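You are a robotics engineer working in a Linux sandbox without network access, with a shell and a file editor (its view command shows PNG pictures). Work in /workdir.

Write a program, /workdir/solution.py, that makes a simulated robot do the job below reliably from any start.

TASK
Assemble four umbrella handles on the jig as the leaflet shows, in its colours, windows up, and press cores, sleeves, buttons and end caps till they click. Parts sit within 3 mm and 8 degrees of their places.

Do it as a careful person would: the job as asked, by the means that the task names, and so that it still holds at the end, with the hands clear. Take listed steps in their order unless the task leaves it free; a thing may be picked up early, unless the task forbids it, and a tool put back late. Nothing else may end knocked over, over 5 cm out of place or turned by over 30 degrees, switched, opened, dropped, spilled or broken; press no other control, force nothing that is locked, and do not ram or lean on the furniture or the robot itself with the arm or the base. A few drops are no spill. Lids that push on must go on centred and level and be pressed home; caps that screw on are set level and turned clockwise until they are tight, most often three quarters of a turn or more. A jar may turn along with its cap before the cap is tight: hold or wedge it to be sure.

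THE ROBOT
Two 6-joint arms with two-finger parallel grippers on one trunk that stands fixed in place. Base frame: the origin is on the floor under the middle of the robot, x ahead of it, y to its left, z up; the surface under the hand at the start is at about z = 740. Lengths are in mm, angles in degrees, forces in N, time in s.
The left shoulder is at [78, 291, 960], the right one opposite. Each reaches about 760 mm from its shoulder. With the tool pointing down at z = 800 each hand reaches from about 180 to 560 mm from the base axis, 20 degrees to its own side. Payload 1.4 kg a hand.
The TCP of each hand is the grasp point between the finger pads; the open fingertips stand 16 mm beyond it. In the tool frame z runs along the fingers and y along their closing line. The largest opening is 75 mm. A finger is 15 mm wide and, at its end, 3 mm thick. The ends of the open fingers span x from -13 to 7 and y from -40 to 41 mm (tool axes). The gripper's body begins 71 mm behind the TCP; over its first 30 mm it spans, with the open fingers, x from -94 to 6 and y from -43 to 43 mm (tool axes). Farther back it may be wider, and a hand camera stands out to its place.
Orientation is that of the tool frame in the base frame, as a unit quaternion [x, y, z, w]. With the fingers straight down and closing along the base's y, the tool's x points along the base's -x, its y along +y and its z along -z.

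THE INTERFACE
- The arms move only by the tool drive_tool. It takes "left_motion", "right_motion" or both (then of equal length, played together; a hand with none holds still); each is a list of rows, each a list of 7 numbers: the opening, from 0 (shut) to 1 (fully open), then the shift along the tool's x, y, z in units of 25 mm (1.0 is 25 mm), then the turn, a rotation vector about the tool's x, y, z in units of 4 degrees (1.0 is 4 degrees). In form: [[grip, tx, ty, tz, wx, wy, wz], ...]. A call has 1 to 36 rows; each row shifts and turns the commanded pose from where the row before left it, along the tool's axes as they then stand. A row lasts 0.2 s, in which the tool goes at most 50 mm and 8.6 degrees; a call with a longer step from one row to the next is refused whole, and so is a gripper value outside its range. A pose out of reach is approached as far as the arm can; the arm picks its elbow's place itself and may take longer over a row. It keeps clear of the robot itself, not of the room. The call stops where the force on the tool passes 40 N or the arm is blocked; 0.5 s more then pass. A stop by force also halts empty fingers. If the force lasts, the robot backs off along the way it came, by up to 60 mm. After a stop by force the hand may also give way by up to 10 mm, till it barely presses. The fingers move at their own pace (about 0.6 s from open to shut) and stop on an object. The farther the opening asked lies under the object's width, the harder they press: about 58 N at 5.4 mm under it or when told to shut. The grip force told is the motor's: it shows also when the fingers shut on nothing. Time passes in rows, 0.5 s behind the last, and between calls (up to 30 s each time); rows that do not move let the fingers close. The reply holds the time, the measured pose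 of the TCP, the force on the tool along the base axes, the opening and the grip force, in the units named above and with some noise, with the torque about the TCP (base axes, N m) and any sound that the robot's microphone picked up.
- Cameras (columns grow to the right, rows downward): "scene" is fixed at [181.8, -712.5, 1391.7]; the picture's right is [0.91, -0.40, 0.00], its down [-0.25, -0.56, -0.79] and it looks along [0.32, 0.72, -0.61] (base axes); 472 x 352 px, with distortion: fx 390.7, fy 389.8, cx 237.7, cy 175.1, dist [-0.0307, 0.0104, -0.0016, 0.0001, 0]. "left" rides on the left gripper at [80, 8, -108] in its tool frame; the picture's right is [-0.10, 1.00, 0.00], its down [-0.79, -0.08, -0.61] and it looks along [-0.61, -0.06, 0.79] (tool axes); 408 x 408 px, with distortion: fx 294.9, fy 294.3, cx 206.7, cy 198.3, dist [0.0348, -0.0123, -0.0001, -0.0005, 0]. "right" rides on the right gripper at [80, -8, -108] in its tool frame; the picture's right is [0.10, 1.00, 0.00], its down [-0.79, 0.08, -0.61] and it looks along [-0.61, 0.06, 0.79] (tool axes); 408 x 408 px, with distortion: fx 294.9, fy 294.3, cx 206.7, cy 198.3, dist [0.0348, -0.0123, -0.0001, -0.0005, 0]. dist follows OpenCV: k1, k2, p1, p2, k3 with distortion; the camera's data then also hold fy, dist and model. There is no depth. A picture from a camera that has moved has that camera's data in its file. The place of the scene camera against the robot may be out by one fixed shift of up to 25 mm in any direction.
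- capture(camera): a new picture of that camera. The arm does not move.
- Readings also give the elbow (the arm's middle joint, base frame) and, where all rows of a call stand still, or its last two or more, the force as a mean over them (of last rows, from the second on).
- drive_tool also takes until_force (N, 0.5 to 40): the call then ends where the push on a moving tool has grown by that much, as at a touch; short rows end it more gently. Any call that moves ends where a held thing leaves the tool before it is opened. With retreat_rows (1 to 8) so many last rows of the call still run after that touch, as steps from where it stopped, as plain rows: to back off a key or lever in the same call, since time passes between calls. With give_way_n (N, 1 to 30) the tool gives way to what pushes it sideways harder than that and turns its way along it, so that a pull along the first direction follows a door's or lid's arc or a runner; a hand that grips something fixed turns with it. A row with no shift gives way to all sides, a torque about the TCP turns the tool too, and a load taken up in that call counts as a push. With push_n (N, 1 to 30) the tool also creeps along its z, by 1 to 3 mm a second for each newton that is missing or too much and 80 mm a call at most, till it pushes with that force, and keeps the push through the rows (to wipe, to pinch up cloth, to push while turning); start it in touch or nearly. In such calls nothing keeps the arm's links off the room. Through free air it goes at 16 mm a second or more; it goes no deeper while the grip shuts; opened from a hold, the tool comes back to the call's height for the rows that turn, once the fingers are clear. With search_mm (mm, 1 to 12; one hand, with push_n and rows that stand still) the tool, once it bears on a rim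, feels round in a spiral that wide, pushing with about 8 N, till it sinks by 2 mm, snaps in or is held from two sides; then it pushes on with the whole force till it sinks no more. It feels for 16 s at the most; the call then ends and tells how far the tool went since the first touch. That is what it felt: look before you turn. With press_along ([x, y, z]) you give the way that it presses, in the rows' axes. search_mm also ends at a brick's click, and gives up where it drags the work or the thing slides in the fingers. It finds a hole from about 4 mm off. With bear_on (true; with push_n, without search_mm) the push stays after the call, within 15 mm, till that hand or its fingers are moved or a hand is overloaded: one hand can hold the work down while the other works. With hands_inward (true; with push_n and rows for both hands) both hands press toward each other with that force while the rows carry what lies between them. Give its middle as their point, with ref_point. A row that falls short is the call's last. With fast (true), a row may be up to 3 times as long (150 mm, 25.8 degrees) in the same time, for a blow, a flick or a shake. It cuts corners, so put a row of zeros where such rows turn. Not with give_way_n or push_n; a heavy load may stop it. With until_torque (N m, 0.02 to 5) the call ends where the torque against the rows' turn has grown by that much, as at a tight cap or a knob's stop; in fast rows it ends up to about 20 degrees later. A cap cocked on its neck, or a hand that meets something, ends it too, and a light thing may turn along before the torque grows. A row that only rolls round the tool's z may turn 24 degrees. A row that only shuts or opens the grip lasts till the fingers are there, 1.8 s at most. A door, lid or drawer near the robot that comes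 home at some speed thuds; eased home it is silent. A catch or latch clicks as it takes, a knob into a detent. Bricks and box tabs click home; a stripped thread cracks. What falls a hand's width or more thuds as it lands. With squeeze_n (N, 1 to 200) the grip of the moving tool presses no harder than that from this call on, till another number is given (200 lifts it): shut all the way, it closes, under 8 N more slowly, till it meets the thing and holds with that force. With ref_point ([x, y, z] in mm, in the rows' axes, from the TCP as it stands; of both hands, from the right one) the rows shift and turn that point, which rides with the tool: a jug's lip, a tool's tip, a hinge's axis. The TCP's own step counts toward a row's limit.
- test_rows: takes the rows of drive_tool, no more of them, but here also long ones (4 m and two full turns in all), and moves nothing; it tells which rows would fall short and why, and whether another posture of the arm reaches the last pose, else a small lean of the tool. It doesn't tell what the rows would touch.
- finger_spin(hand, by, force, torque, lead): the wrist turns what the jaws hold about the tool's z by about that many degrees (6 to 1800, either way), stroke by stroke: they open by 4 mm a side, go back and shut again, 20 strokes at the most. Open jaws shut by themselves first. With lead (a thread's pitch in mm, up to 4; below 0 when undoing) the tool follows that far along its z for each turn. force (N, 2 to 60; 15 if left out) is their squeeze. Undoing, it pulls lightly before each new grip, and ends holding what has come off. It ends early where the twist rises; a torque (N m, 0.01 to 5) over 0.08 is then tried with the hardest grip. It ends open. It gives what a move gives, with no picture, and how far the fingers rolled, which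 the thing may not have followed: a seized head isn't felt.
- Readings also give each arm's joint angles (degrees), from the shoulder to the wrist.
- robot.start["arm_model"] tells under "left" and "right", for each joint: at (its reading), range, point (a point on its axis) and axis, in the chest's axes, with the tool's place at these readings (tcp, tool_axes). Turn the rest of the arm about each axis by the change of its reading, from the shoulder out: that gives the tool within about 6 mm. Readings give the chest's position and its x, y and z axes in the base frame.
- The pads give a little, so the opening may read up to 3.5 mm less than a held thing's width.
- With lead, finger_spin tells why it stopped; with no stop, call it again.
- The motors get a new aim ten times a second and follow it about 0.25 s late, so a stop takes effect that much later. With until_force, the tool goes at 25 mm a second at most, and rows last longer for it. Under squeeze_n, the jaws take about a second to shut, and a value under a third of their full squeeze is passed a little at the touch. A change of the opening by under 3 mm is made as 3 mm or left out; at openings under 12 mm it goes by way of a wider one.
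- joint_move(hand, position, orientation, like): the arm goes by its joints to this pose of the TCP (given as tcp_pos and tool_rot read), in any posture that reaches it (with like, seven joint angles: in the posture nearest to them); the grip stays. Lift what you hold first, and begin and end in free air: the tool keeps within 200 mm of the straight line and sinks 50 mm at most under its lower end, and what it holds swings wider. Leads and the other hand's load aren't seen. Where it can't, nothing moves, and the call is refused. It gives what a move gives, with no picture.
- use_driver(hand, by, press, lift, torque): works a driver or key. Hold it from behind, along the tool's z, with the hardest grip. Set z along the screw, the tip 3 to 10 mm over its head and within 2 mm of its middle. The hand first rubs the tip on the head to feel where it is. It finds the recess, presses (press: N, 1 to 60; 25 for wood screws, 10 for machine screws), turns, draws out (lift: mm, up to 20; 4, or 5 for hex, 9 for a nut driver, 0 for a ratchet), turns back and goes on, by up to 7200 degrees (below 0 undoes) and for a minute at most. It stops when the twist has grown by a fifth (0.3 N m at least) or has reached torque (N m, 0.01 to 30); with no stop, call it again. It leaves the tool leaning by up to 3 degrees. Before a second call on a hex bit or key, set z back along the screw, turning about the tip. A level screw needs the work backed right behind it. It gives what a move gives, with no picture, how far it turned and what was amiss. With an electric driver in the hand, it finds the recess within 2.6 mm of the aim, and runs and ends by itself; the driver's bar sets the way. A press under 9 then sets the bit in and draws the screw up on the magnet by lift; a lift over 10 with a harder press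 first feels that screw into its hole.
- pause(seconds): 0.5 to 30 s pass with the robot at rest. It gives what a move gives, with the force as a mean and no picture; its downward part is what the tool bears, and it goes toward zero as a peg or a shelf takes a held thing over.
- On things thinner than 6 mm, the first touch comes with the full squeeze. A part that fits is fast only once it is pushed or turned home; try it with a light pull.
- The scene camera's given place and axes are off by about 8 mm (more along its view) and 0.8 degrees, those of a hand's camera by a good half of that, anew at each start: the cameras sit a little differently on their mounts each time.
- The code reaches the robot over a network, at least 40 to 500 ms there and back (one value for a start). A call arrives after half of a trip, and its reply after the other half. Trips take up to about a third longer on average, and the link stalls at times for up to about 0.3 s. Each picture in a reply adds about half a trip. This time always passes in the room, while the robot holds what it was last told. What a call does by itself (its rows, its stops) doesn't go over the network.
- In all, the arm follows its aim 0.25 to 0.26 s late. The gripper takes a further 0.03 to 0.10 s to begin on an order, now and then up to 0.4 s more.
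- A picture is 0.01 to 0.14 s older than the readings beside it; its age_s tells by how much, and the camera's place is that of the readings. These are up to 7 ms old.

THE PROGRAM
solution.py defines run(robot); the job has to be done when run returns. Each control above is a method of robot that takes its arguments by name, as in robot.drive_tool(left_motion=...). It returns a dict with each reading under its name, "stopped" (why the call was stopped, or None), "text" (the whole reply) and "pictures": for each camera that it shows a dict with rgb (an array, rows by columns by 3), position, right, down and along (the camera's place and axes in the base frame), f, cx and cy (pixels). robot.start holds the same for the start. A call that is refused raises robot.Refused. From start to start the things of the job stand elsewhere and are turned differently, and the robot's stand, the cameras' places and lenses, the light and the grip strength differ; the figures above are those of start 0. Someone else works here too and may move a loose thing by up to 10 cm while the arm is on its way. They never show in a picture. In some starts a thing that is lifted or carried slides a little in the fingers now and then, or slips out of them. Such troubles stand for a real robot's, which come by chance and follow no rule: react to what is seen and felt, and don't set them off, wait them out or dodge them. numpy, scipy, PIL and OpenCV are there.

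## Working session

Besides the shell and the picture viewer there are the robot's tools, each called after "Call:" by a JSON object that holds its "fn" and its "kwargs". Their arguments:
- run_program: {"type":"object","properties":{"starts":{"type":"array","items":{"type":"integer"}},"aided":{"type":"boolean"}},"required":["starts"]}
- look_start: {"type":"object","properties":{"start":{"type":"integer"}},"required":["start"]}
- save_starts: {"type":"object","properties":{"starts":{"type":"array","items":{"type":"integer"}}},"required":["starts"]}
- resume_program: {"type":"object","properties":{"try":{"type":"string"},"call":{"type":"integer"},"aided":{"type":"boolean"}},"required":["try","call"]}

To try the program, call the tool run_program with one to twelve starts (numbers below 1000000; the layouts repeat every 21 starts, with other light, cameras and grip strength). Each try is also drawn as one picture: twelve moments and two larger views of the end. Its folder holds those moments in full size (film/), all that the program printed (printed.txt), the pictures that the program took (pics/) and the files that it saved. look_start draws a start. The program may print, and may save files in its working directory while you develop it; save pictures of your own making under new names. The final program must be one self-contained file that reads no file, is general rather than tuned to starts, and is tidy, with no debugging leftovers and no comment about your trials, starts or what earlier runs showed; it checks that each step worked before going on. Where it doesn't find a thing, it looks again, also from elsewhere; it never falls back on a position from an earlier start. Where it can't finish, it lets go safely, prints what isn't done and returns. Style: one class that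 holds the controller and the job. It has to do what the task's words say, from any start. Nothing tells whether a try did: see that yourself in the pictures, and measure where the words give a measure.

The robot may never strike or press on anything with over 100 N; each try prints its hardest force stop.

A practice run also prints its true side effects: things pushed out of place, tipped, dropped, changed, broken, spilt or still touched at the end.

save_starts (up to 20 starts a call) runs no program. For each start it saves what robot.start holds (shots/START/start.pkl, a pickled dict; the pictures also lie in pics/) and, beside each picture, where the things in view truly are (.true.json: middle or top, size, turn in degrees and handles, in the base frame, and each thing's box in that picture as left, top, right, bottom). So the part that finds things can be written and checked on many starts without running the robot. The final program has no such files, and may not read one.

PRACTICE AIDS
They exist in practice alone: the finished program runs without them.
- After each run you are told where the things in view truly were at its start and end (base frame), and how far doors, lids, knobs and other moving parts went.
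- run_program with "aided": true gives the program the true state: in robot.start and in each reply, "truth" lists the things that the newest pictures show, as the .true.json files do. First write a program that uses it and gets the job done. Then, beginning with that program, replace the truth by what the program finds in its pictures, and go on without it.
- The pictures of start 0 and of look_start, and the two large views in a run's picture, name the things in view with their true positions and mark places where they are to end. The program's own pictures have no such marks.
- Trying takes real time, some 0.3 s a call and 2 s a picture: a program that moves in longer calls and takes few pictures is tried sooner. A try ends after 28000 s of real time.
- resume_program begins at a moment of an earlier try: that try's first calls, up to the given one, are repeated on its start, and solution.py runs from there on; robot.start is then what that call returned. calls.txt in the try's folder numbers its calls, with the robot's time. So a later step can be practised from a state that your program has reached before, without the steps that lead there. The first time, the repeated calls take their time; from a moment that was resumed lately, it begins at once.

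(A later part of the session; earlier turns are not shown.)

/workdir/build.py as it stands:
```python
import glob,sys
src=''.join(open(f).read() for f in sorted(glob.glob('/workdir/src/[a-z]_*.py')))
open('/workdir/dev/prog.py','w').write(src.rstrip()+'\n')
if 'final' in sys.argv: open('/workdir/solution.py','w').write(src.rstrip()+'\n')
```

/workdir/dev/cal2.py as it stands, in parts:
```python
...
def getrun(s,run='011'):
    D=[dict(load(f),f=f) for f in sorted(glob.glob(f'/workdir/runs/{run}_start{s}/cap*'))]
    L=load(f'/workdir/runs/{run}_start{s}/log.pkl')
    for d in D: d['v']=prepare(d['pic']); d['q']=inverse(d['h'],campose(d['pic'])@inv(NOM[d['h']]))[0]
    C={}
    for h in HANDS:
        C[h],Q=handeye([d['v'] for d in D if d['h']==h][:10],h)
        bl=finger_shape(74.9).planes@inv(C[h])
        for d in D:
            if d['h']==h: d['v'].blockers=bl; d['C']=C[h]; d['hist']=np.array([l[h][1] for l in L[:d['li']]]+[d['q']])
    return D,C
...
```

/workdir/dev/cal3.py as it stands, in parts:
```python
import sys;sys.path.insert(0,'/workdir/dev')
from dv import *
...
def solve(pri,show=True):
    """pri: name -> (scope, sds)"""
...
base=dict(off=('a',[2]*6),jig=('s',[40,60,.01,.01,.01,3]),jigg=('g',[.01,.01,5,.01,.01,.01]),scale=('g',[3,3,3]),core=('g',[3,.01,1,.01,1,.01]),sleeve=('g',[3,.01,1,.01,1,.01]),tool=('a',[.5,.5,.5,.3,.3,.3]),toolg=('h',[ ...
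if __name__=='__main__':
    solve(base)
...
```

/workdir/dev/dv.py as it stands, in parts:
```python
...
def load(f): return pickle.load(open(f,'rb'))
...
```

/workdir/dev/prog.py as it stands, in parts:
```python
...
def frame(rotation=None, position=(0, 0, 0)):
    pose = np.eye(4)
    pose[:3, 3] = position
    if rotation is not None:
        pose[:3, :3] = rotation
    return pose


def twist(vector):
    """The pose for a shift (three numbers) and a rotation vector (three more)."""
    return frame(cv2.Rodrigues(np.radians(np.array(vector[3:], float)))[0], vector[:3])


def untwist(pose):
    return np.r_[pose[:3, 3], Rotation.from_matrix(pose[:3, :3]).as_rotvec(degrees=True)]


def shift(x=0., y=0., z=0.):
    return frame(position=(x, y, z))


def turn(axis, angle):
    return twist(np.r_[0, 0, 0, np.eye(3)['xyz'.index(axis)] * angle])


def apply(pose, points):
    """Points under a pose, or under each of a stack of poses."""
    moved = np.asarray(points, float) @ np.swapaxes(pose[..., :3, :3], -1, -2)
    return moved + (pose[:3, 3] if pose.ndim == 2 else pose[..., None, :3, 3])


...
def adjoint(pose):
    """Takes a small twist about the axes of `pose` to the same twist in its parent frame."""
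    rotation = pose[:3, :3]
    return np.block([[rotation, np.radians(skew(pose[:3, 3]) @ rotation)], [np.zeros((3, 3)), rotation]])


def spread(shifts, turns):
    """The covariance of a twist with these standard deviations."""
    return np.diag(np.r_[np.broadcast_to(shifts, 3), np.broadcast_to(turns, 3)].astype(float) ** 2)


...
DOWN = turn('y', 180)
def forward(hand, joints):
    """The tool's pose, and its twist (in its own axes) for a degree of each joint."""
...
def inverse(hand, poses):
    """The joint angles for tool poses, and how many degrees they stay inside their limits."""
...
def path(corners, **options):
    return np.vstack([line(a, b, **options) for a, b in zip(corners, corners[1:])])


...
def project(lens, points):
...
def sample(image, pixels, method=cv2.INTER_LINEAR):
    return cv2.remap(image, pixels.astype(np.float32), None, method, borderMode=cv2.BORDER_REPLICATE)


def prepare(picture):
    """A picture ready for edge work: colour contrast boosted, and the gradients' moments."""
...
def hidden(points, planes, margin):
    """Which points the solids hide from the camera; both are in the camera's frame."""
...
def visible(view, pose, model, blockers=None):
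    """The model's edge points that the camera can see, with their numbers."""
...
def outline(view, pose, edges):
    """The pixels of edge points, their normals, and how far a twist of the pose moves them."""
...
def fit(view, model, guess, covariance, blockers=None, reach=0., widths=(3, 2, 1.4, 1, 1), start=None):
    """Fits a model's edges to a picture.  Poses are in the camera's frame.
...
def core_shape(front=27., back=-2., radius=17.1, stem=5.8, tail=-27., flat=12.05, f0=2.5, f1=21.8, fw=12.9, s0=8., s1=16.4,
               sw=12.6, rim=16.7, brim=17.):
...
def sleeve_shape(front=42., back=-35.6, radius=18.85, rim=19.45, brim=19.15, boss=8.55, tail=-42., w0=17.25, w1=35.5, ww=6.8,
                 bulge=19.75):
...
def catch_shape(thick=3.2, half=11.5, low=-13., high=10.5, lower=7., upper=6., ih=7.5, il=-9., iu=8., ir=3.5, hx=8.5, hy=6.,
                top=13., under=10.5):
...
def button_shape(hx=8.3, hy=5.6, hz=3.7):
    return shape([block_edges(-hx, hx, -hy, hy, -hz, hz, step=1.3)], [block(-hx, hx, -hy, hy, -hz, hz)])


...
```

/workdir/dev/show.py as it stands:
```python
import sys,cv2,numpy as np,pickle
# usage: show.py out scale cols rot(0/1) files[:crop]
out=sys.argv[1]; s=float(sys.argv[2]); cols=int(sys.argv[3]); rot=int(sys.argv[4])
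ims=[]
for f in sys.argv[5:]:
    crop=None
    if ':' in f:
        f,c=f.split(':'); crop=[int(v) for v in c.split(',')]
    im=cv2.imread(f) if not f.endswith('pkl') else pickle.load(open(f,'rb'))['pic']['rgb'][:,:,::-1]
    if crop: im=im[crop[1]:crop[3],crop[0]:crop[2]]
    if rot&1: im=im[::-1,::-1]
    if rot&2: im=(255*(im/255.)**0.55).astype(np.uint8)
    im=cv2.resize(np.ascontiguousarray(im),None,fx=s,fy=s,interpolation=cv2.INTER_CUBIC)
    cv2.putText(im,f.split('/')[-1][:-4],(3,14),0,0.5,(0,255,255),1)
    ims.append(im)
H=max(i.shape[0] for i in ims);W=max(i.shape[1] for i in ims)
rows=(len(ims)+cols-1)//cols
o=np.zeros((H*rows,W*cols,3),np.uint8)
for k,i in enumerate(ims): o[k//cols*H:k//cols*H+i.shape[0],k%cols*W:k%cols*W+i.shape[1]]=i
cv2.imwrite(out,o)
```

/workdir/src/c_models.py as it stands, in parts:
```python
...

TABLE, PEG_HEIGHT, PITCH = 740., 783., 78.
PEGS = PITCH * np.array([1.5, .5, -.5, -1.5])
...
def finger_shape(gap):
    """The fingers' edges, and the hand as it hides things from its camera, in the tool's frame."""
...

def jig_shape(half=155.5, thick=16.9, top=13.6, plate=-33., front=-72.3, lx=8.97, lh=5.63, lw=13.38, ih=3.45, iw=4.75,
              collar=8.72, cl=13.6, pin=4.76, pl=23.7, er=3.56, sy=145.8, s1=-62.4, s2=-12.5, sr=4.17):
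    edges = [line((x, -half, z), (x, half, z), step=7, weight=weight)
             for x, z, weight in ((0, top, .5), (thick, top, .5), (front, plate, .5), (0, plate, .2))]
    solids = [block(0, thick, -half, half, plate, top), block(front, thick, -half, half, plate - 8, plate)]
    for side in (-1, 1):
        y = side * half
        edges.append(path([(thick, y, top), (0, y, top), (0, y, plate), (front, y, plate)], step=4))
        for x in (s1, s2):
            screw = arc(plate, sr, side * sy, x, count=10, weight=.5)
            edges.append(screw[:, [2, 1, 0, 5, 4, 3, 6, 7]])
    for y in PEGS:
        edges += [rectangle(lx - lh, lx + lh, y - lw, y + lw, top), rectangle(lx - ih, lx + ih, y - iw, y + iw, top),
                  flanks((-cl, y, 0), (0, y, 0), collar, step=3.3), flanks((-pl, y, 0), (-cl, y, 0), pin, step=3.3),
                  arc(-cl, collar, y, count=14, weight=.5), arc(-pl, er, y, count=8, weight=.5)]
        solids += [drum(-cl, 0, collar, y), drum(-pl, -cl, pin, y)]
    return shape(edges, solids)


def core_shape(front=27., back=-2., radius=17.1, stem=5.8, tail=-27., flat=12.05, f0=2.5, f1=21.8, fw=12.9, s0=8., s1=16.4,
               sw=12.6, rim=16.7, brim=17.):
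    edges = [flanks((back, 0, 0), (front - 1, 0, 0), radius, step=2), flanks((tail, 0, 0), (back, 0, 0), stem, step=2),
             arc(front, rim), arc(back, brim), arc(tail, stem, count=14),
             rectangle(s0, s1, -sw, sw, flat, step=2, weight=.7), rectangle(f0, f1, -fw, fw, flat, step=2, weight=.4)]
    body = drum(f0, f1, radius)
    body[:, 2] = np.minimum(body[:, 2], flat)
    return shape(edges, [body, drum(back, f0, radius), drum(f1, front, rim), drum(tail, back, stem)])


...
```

```bash
cd /workdir
python - <<'E'
import re
s=open('src/c_models.py').read()
def scale(name,k,s):
    i=s.index('def '+name+'('); j=s.index('):',i)
    return s[:i]+re.sub(r'=(-?[\d.]+)',lambda m:'=%.2f'%(float(m.group(1))*k),s[i:j])+s[j:]
s=scale('jig_shape',80/78,s); s=scale('core_shape',.98,s); s=s.replace('740., 783., 78.','740., 781.8, 80.')
open('src/c_models.py','w').write(s)
E
cat > src/d_job.py <<'E'
# ---------------------------------------------------------------------------------- the robot

HANDS = ('left', 'right')
STIFFNESS = np.array([80., 80, 80, 10, 10, 10])                     # N m per radian
FRICTION = np.array([[.42, 1.2, .6, .8, .8, .7], [-.42, -1.3, -1.1, -.8, -.8, -.7]])    # degrees of lag, each way
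FLEX = np.array([.3, .1, .07, .08, .15, .13])                       # the share of a lag that the motors don't read
SLACK = np.array([.14, .07, .1, .15, .15, .15])                     # what no calibration foretells, in degrees
SLACK_TRAVEL = np.array([.8, 8, 8, 8, 4, 4])                        # the travel that renews it
OFFSET, PLAY, BASE, TOOL = (slice(6 * i, 6 * i + 6) for i in range(4))
JIG = slice(48, 54)
JIG_GUESS = shift(500, 70, PEG_HEIGHT)


def base_of(hand):
    return shift(60, 300 if hand == 'left' else -300, 920)


def tool_at(hand, x, y, z, pitch=0., roll=0., yaw=None):
    """A tool pose that leans `pitch` from straight down, outward from the arm's base unless `yaw` is given."""
    if yaw is None:
        yaw = np.degrees(np.arctan2(y - base_of(hand)[1, 3], x - base_of(hand)[0, 3]))
    return shift(x, y, z) @ turn('z', yaw) @ turn('y', -pitch) @ DOWN @ turn('z', roll)


def sag(joints):
    return np.multiply.outer(.75 * np.sin(np.radians(joints[..., 1:4].sum(-1))), np.eye(6)[3])


class Assembler:
    """The controller of both arms, and the job."""

    def __init__(self, robot):
        self.robot = robot
        self.errors, self.doubt = np.zeros(54), np.zeros((54, 54))
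        self.doubt[JIG, JIG] = spread([50, 80, .5], [.05, .05, 8])
        self.jig_shape, self.arms = jig_shape(), {}
        for index, hand in enumerate(HANDS):
            self.arms[hand] = Record(span=slice(24 * index, 24 * index + 24), opening=75., friction=FRICTION.copy(),
                                     joints=np.delete(robot.start[hand + '_joint angles'], 2))
            self.doubt[self.arms[hand].span, self.arms[hand].span] = self.first_doubt(hand)
        self.read(robot.start)
        for hand, arm in self.arms.items():
            arm.command = arm.joints.copy()
            arm.mount = inv(forward(hand, arm.joints)[0]) @ self.camera_reading(robot.start['pictures'][hand])
            arm.camera = arm.mount

    # ------------------------------------------------------------------------------ where the hands truly are

    @staticmethod
    def first_doubt(hand):
        """The covariance of an arm's errors: they turn the tool much more than they shift it."""
        doubt = np.diag(np.r_[.5, .6, .7, 2.3, 1.6, 2.3, SLACK, 4, 4, 3, .25, .25, .01, .7, .5, 1.2, .25, .3, .2] ** 2)
        pose, jacobian = forward(hand, np.array([20., 35, 80, 60, 90, 20]))
        mix = np.eye(24)
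        mix[12:15, 3] = -pose[:3, :3] @ jacobian[:3, 3]
        return mix @ doubt @ mix.T

    def tool(self, hand, sensitivity=False):
        """The tool's true pose, as far as it is known; also its twist for each of the arm's errors, if asked."""
        arm = self.arms[hand]
        errors = self.errors[arm.span]
        links = arm.joints + errors[OFFSET] + errors[PLAY] + sag(arm.joints) - FLEX * (arm.command - arm.joints)
        pose, jacobian = forward(hand, links)
        pose = base_of(hand) @ twist(errors[BASE]) @ inv(base_of(hand)) @ pose @ twist(errors[TOOL])
        if sensitivity:
            return pose, np.c_[jacobian, jacobian, adjoint(inv(pose) @ base_of(hand)), np.eye(6)]
        return pose

    def angles(self, hand, poses):
        """The angles that the motors would read, but for their flex, at true tool poses; and the room to the limits."""
        errors = self.errors[self.arms[hand].span]
        base = base_of(hand) @ twist(errors[BASE]) @ inv(base_of(hand))
        links, room = inverse(hand, inv(base) @ poses @ inv(twist(errors[TOOL])))
        return links - errors[OFFSET] - errors[PLAY] - sag(links), room

    @property
    def jig(self):
        return JIG_GUESS @ twist(self.errors[JIG])

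    def note_joints(self, hand, joints):
        arm = self.arms[hand]
        keep = np.ones(len(self.errors))
        keep[arm.span][PLAY] = np.exp(-np.maximum(np.abs(joints - arm.joints) - .08, 0) / SLACK_TRAVEL)
        fresh = np.zeros(len(self.errors))
        fresh[arm.span][PLAY] = SLACK ** 2
        self.errors *= keep
        self.doubt = self.doubt * np.outer(keep, keep) + np.diag(fresh * (1 - keep ** 2))
        arm.joints = joints

    def read(self, reply):
        self.reply = reply
        for hand, arm in self.arms.items():
            joints = np.delete(reply[hand + '_joint angles'], 2)
            pose, jacobian = forward(hand, joints)
            miss = apply(inv(pose), reply[hand + '_tcp_pos'])
            joints += jacobian[:3].T @ np.linalg.solve(jacobian[:3] @ jacobian[:3].T + 2 * np.eye(3), miss)
            self.note_joints(hand, joints)
            arm.gap = reply[hand + '_finger_gap']
        return reply

    # ------------------------------------------------------------------------------ looking

    @staticmethod
    def camera_reading(picture):
        axes = np.c_[picture['right'], picture['down'], picture['along']]
        return frame(Rotation.from_matrix(axes).as_matrix(), picture['position'])

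    def look(self, hand):
        """A new picture from a hand's camera, with what is needed to place it later."""
        arm = self.arms[hand]
        picture = self.robot.capture(camera=hand)['pictures'][hand]
        self.note_joints(hand, inverse(hand, self.camera_reading(picture) @ inv(arm.mount))[0])
        view = prepare(picture)
        view.hand, view.joints, view.command, view.gap = hand, arm.joints, arm.command, arm.gap
        self.place_view(view)
        return view

    def place_view(self, view):
        arm = self.arms[view.hand]
        now = arm.joints, arm.command
        arm.joints, arm.command = view.joints, view.command
        tool, view.sensitivity = self.tool(view.hand, True)
        arm.joints, arm.command = now
        view.pose = tool @ arm.camera
        view.blockers = finger_shape(view.gap).planes @ arm.camera

    def calibrate_camera(self, hand, views):
        """Finds where the camera sits on its hand from the fingers in its pictures."""
        arm, fingers = self.arms[hand], finger_shape(views[0].gap)
        nominal = inv(arm.mount)
        doubt = adjoint(arm.mount) @ spread([3, 3, 5.5], .35) @ adjoint(arm.mount).T
        for view in views:
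            view.blockers = view.blockers[:0]
        pose = max((fit(view, fingers, nominal, doubt * 3, reach=24, start=shift(z=depth) @ nominal)
                    for view in views[:3] for depth in (-9, -3, 3, 9)), key=lambda result: result.support).pose
        for _ in range(2):
            results = [fit(view, fingers, pose, spread(3, 1), widths=(1.4, 1)) for view in views]
            information = sum(result.information for result in results) * 4 / len(views)
            pull = sum(result.information @ untwist(inv(pose) @ result.pose) for result in results) * 4 / len(views)
            pose = pose @ twist(np.linalg.solve(information + inv(doubt), pull + inv(doubt) @ untwist(inv(pose) @ nominal)))
        arm.camera = inv(pose)
        for view in views:
            self.place_view(view)

    def expect_jig(self, view):
        """Where the jig should be in a view, and how that depends on the errors."""
        pose = inv(view.pose) @ self.jig
        slopes = np.zeros((6, len(self.errors)))
        slopes[:, self.arms[view.hand].span] = -adjoint(inv(self.arms[view.hand].camera @ pose)) @ view.sensitivity
        slopes[:, JIG] = np.eye(6)
        return pose, slopes

    def learn(self, view, result):
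        """Corrects the arm's errors and the jig's place by a fit of the jig."""
        pose, slopes = self.expect_jig(view)
        noise = inv(result.information + 1e-4 * np.eye(6)) + spread(.1, .03)
        gain = self.doubt @ slopes.T @ inv(slopes @ self.doubt @ slopes.T + noise)
        self.errors = self.errors + gain @ untwist(inv(pose) @ result.pose)
        self.doubt = self.doubt - gain @ slopes @ self.doubt
        self.doubt = (self.doubt + self.doubt.T) / 2
        self.place_view(view)

    def sight_jig(self, view, blockers=None):
        """Measures the jig in a view and learns from it; tells whether that worked."""
        pose, slopes = self.expect_jig(view)
        doubt = slopes @ self.doubt @ slopes.T * 3 + spread(.3, .1)
        edges = visible(view, pose, self.jig_shape, blockers)[0]
        if len(edges) < 60:
            return False
        jacobian = outline(view, pose, edges)[2]
        reach = min(40., 1.5 * np.sqrt(np.percentile(np.einsum('ij,jk,ik->i', jacobian, doubt, jacobian), 80)))
        result = fit(view, self.jig_shape, pose, doubt, blockers, reach, (5, 4, 3, 2, 1.4, 1) if reach > 12 else (2.5, 2, 1.4, 1))
        self.last = result
        if result.quality < .55:
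            return False
        self.learn(view, result)
        return True

    # ------------------------------------------------------------------------------ motors

    def rows(self, hand, commands, pace):
        """The rows of drive_tool that take an arm's command through these joint angles."""
        arm, rows = self.arms[hand], []
        pose = forward(hand, arm.command)[0]
        for goal in commands:
            for count in range(1, 200):
                poses = [pose] + [forward(hand, q)[0] for q in np.linspace(arm.command, goal, count + 1)[1:]]
                steps = np.array([untwist(inv(a) @ b) for a, b in zip(poses, poses[1:])]) / [25, 25, 25, 4, 4, 4]
                if norm(steps.reshape(-1, 3), axis=1).max() < 1.95 * pace:
                    break
            rows += [[arm.opening / 75, *step] for step in steps.tolist()]
            pose, arm.command = poses[-1], np.array(goal)
        return rows

    def drive(self, commands, pace=1., rest=0, **options):
        """Plays joint commands, given for each hand that moves; tells why it stopped, if it did."""
        rows = {hand: self.rows(hand, goals, pace) for hand, goals in commands.items()}
        count = max(map(len, rows.values())) + rest
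        for hand in rows:
            rows[hand] += [[self.arms[hand].opening / 75] + [0.] * 6] * (count - len(rows[hand]))
        for first in range(0, count, 36):
            motions = {hand + '_motion': rows[hand][first:first + 36] for hand in rows}
            if self.read(self.robot.drive_tool(**motions, **options))['stopped']:
                for hand in rows:
                    self.arms[hand].command = self.arms[hand].joints.copy()
                return self.reply['stopped']
        return None

    def take_command(self, hand, pose):
        """Goes to a pose by the joints, which also makes it the known command."""
        quaternion = Rotation.from_matrix(pose[:3, :3]).as_quat()
        self.read(self.robot.joint_move(hand=hand, position=pose[:3, 3].tolist(), orientation=quaternion.tolist()))
        self.arms[hand].command = inverse(hand, pose)[0]
E
python build.py
cat > dev/replay.py <<'E'
import sys;sys.path.insert(0,'/workdir/dev')
from dv import *
JP={2:(520,120),4:(520,20),9:(470,70),12:(520,20),15:(520,120),17:(520,20),19:(520,120),7:(470,70),0:(520,70)}
def alltruth(D):
    T=[]
    for d in D:
        for t in d['truth'] or []:
            if not any(t['name']==o['name'] and norm(np.subtract(t['centre'],o['centre']))<4 for o in T): T.append(t)
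    return T
class Fake:
    def __init__(s,start): s.start=start
    def capture(s,camera): return dict(pictures={camera:s.d['pic']})
def replay(s,run='011',cls=Assembler):
    D=[dict(load(f),f=f) for f in sorted(glob.glob(f'/workdir/runs/{run}_start{s}/cap*'))]
    A=cls(Fake(load(f'/workdir/runs/{run}_start{s}/start.pkl')))
    for d in D:
        A.robot.d=d; a=A.arms[d['h']]; a.command=d['c']; a.gap=d['gap']; d['v']=A.look(d['h'])
    for h in HANDS: A.calibrate_camera(h,[d['v'] for d in D if d['h']==h][:6])
    return A,D
if __name__=='__main__':
  out={}
  for s in (2,4,7,9,12,15,17,19):
    A,D=replay(s); Q=[]
    for h in HANDS:
        Dh=[d for d in D if d['h']==h]; v=Dh[5]['v'] if h=='left' else [d for d in Dh if 'jig' in d['f']][1]['v']
        A.note_joints(h,v.joints); A.place_view(v); G,H=A.expect_jig(v)
        st=[inv(v.pose)@shift(*JP[s],PEG_HEIGHT)@twist([dx,dy,dz,0,0,a]) for dx in(-15,15) for dy in(-15,15) for dz in(-8,8) for a in(-4,0,4)]
        r=max((fit(v,A.jig_shape,G,H@A.doubt@H.T*2,reach=25,widths=(5,4,3,2,1.4,1),start=T) for T in st),key=lambda r:r.quality*r.support**.3); A.learn(v,r); Q.append(r.quality)
        for d in Dh:
            A.note_joints(h,d['v'].joints); A.place_view(d['v']); A.last=None; ok=A.sight_jig(d['v'])
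            if A.last: Q.append(A.last.quality)
        A.note_joints(h,v.joints+50)
    print(s,untwist(A.jig),' '.join('%.2f'%q for q in Q))
    for d in D: A.place_view(d['v'])
    out[s]=(A.errors,A.doubt,{h:A.arms[h].camera for h in HANDS})
  pickle.dump(out,open('/workdir/dev/est011.pkl','wb'))
E
time python dev/replay.py
```

```text
2 [519.29 115.22 781.7    0.01   0.01   0.2 ] 0.80 0.87 0.80 0.84 0.90 0.85 0.81 0.77 0.73 0.75 0.83 0.76 0.80 0.88 0.89 0.80 0.85 0.84 0.76 0.79 0.74 0.76 0.72
4 [516.93  17.43 781.62   0.     0.01  -0.14] 0.84 0.89 0.84 0.88 0.83 0.85 0.74 0.75 0.78 0.85 0.76 0.86 0.80 0.82 0.86 0.75 0.77 0.81 0.77 0.75 0.75 0.74 0.81 0.74 0.77 0.66 0.75 0.72 0.73 0.73 0.73
7 [474.28  54.71 781.8    0.01  -0.01   0.82] 0.64 0.51 0.18 0.52 0.63 0.48 0.59 0.67 0.75 0.73 0.57 0.91 0.57 0.66 0.60 0.62 0.70 0.57 0.50 0.28 0.59 0.41 0.45 0.41 0.60 0.48 0.50 0.45 0.27 0.26
9 [469.51  63.67 781.63   0.01  -0.01  -0.23] 0.86 0.91 0.86 0.90 0.85 0.87 0.80 0.78 0.77 0.90 0.75 0.89 0.84 0.82 0.77 0.84 0.77 0.82 0.77 0.75 0.79
12 [518.06  19.52 781.68  -0.01   0.    -0.17] 0.81 0.88 0.81 0.84 0.79 0.81 0.75 0.74 0.76 0.83 0.72 0.82 0.80 0.79 0.80 0.81 0.80 0.78 0.76 0.81 0.79 0.78 0.81 0.82
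15 [518.2  115.75 781.57  -0.     0.01  -0.28] 0.76 0.80 0.76 0.82 0.91 0.76 0.72 0.73 0.64 0.67 0.80 0.70 0.73 0.71 0.74 0.75 0.76 0.82 0.84 0.81 0.79 0.82 0.79 0.76 0.78 0.76 0.81
17 [518.38  23.27 781.64   0.    -0.     0.13] 0.85 0.89 0.89 0.84 0.88 0.86 0.86 0.77 0.77 0.79 0.86 0.77 0.87 0.84 0.84 0.75 0.77 0.80 0.81 0.77 0.75 0.67 0.74 0.77 0.68 0.78
19 [519.8  128.31 781.65   0.01  -0.     0.49] 0.82 0.87 0.82 0.87 0.94 0.85 0.81 0.80 0.74 0.74 0.87 0.72 0.79 0.82 0.83 0.76 0.82 0.81 0.83 0.74 0.74 0.77 0.70 0.74 0.71 0.71 0.80
real	0m33.894s
user	0m31.059s
sys	0m2.516s
```

```bash
cd /workdir; python dev/show.py tmp/a.png 1 4 1 runs/011_start7/cap_010_survey.pkl runs/011_start7/cap_011_survey.pkl runs/011_start7/cap_008_survey.pkl runs/011_start7/cap_001_survey.pkl runs/011_start15/cap_010_survey.pkl runs/011_start17/cap_009_survey.pkl runs/011_start19/cap_001_survey.pkl runs/011_start4/cap_003_survey.pkl
```

```text
(no output)
```

View /workdir/tmp/a.png

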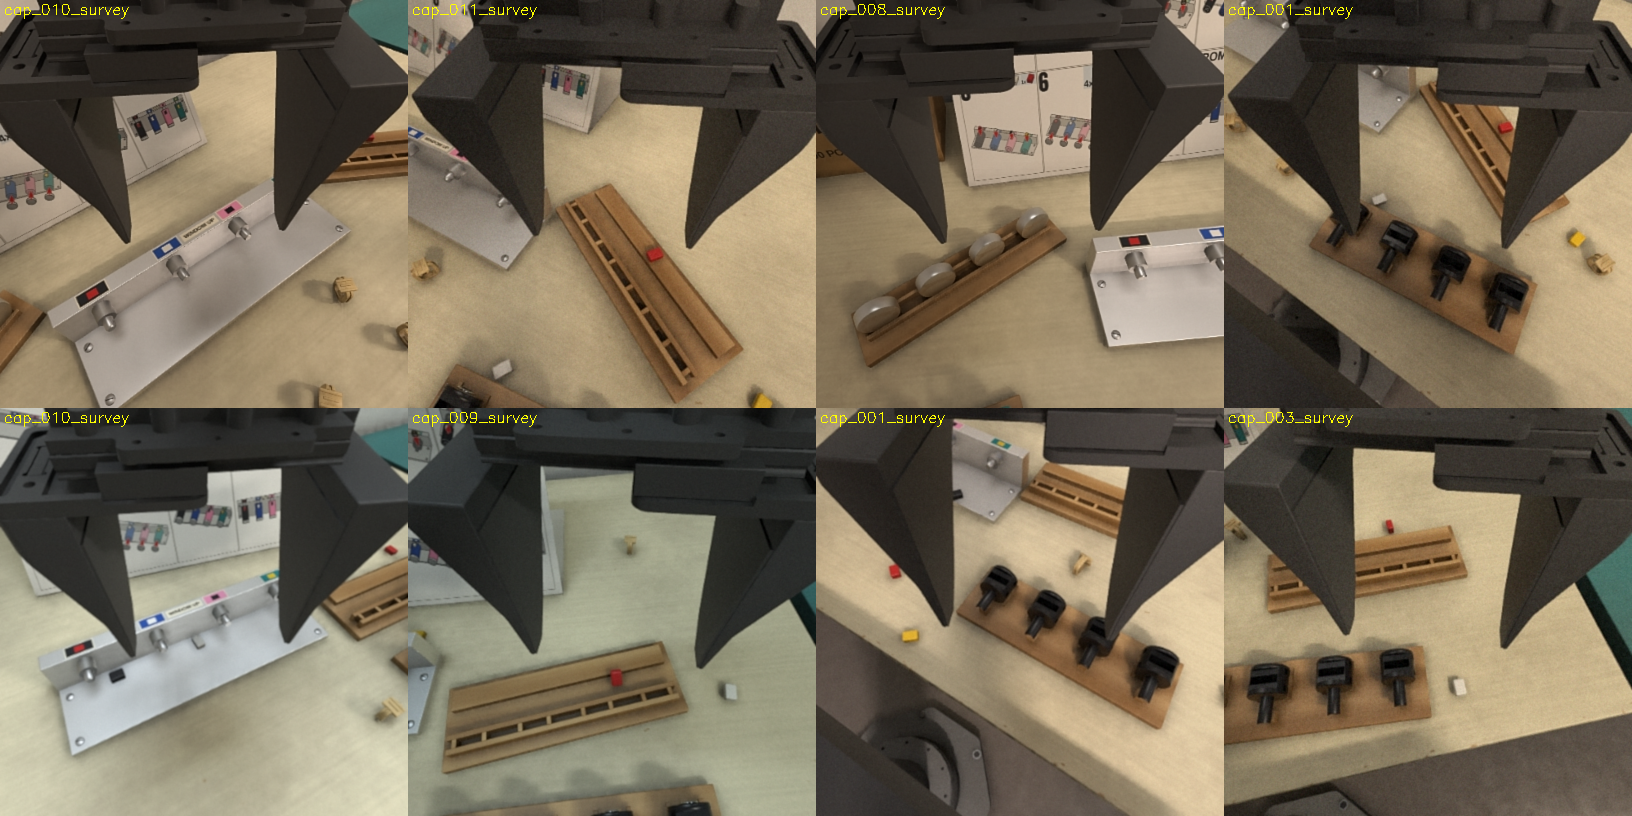

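```bash
cd /workdir; cat > tmp/col.py <<'E'
import sys;sys.path.insert(0,'dev')
from replay import *
est=load('dev/est011.pkl'); S={}
def feat(v):
    L=np.log(cv2.GaussianBlur(v.rgb,(0,0),.8)+10); return np.dstack([L[...,1],L[...,0]-L[...,1],L[...,1]-L[...,2]])
M=dict(core=core_shape(),sleeve=sleeve_shape(),catch=catch_shape(),button=button_shape())
for s in (2,4,9,12,15,17,19):
    A,D=replay(s); A.errors,A.doubt,_=est[s]; tr=alltruth(D); tab={h:[] for h in HANDS}
    for d in D:
        v=d['v']; A.place_view(v); F=feat(v); W=inv(v.pose)
        g=np.array([(x,y,740) for x in range(230,640,10) for y in range(-450,560,10)],float); X=apply(W,g); u=project(v.lens,X); ok=(X[:,2]>50)&(u>3).all(1)&(u<404).all(1); ok[ok]=~hidden(X[ok],v.blockers,3)
        if ok.sum()<60: continue
        c=sample(F,u[ok][None])[0]; dd=norm(c[:,None,1:]-c[None,::3,1:],axis=2)<.025; m=c[dd[:,dd.sum(0).argmax()]]; t=np.median(m,0); tab[d['h']].append(t)
        def add(n,P):
            X=apply(W,np.atleast_2d(P)); u=project(v.lens,X)
            if X[0,2]>40 and X[0,2]<380 and (u>3).all() and (u<404).all() and not hidden(X,v.blockers,4).any(): S.setdefault(n,[]).append(sample(F,u[None])[0].mean(0)-t)
        if 'jig' in d['f']:
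            if A.sight_jig(v):
                W=inv(v.pose)
                for y,n in zip(PEGS,SLEEVES): add('lab'+n,apply(A.jig,[9.2,y+9.5,14]))
                add('plate',apply(A.jig,[-50,0,-34])); add('wall',apply(A.jig,[0,0,-10]))
        for t_ in d['truth']:
            k=t_['name'].split()[-1]
            if k in M and t_['tilt'] in(0,90 if k in('core','sleeve') else 180):
                G=W@shift(*t_['centre'])@turn('z',t_['yaw']+180)
                if not 60<G[2,3]<(330 if k in('core','sleeve') else 200): continue
                r=fit(v,M[k],G,spread(5,1.5),reach=14)
                if r.quality>.7:
                    add(t_['name'],apply(v.pose@r.pose,{'core':[0,0,17],'sleeve':[-10,0,19],'catch':[0,3,13],'button':[0,0,4]}[k]))
                    if k=='core': add('wood',apply(v.pose@r.pose,[-15,22,-20]))
    print(s,*[(h[0],np.median(tab[h],0),np.std(tab[h],0)) for h in HANDS])
for n,c in sorted(S.items()): print('%-18s n%3d'%(n,len(c)),*np.percentile(c,[8,50,92],axis=0).T)
E
time python tmp/col.py | sed 's/array//g'
```

```text
2 ('l', ([5.13, 0.09, 0.24], dtype=float32), ([0.06, 0.02, 0.06], dtype=float32)) ('r', ([5.18, 0.1 , 0.25], dtype=float32), ([0.07, 0.01, 0.04], dtype=float32))
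4 ('l', ([5.13, 0.08, 0.23], dtype=float32), ([0.05, 0.02, 0.06], dtype=float32)) ('r', ([5.14, 0.1 , 0.24], dtype=float32), ([0.09, 0.02, 0.05], dtype=float32))
9 ('l', ([5.11, 0.11, 0.23], dtype=float32), ([0.07, 0.01, 0.05], dtype=float32)) ('r', ([5.15, 0.14, 0.24], dtype=float32), ([0.11, 0.01, 0.05], dtype=float32))
12 ('l', ([5.19, 0.07, 0.23], dtype=float32), ([0.05, 0.01, 0.05], dtype=float32)) ('r', ([5.12, 0.07, 0.2 ], dtype=float32), ([0.09, 0.01, 0.05], dtype=float32))
15 ('l', ([5.14, 0.01, 0.14], dtype=float32), ([0.08, 0.02, 0.06], dtype=float32)) ('r', ([5.16, 0.07, 0.19], dtype=float32), ([0.06, 0.01, 0.02], dtype=float32))
17 ('l', ([5.15, 0.1 , 0.22], dtype=float32), ([0.04, 0.01, 0.06], dtype=float32)) ('r', ([ 5.14, -0.01,  0.15], dtype=float32), ([0.11, 0.01, 0.05], dtype=float32))
19 ('l', ([5.13, 0.05, 0.16], dtype=float32), ([0.05, 0.02, 0.06], dtype=float32)) ('r', ([5.17, 0.1 , 0.2 ], dtype=float32), ([0.09, 0.01, 0.04], dtype=float32))
beige catch        n  9 [-0.19 -0.11 -0.04] [0.08 0.09 0.11] [0.15 0.17 0.23]
black button       n 13 [-1.37 -1.26 -1.09] [-0.06 -0.01 -0.  ] [-0.18 -0.06 -0.02]
black grip sleeve  n 10 [-1.06 -0.84 -0.7 ] [-0.07 -0.07 -0.06] [-0.22 -0.18 -0.17]
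blue grip sleeve   n 16 [-1.   -0.86 -0.59] [-0.41 -0.39 -0.27] [-0.72 -0.7  -0.63]
labblack           n 27 [-1.5  -1.29 -1.07] [-0.06 -0.02  0.01] [-0.18 -0.04 -0.01]
labblue            n 36 [-0.9  -0.69 -0.53] [-0.52 -0.47 -0.22] [-0.77 -0.64 -0.48]
labpink            n 35 [-0.27 -0.1   0.07] [0.28 0.39 0.43] [-0.36 -0.23 -0.19]
labteal            n 35 [-0.49 -0.26 -0.05] [-1.06 -0.93 -0.5 ] [-0.18 -0.05 -0.03]
pink grip sleeve   n 19 [-0.5  -0.21 -0.1 ] [0.33 0.36 0.41] [-0.37 -0.33 -0.31]
plate              n 58 [-0.14  0.03  0.17] [-0.05 -0.01 -0.  ] [-0.16 -0.02  0.01]
red button         n  5 [-1.28 -1.17 -1.11] [1.04 1.09 1.2 ] [-0.14 -0.13 -0.12]
sprung core        n 78 [-1.33 -1.17 -0.66] [-0.08 -0.06 -0.03] [-0.19 -0.18 -0.15]
teal grip sleeve   n 23 [-0.38 -0.28 -0.21] [-0.85 -0.71 -0.59] [-0.19 -0.17 -0.16]
wall               n 59 [-0.25 -0.04  0.12] [-0.04  0.    0.01] [-0.15 -0.    0.04]
white button       n  1 [0.08 0.08 0.08] [-0.04 -0.04 -0.04] [-0.13 -0.13 -0.13]
wood               n 81 [-0.61 -0.46 -0.37] [0.13 0.15 0.18] [0.08 0.12 0.17]
yellow button      n  8 [-0.1   0.    0.12] [0.12 0.14 0.15] [0.97 1.09 1.29]
real	0m24.349s
user	0m21.939s
sys	0m2.381s
```

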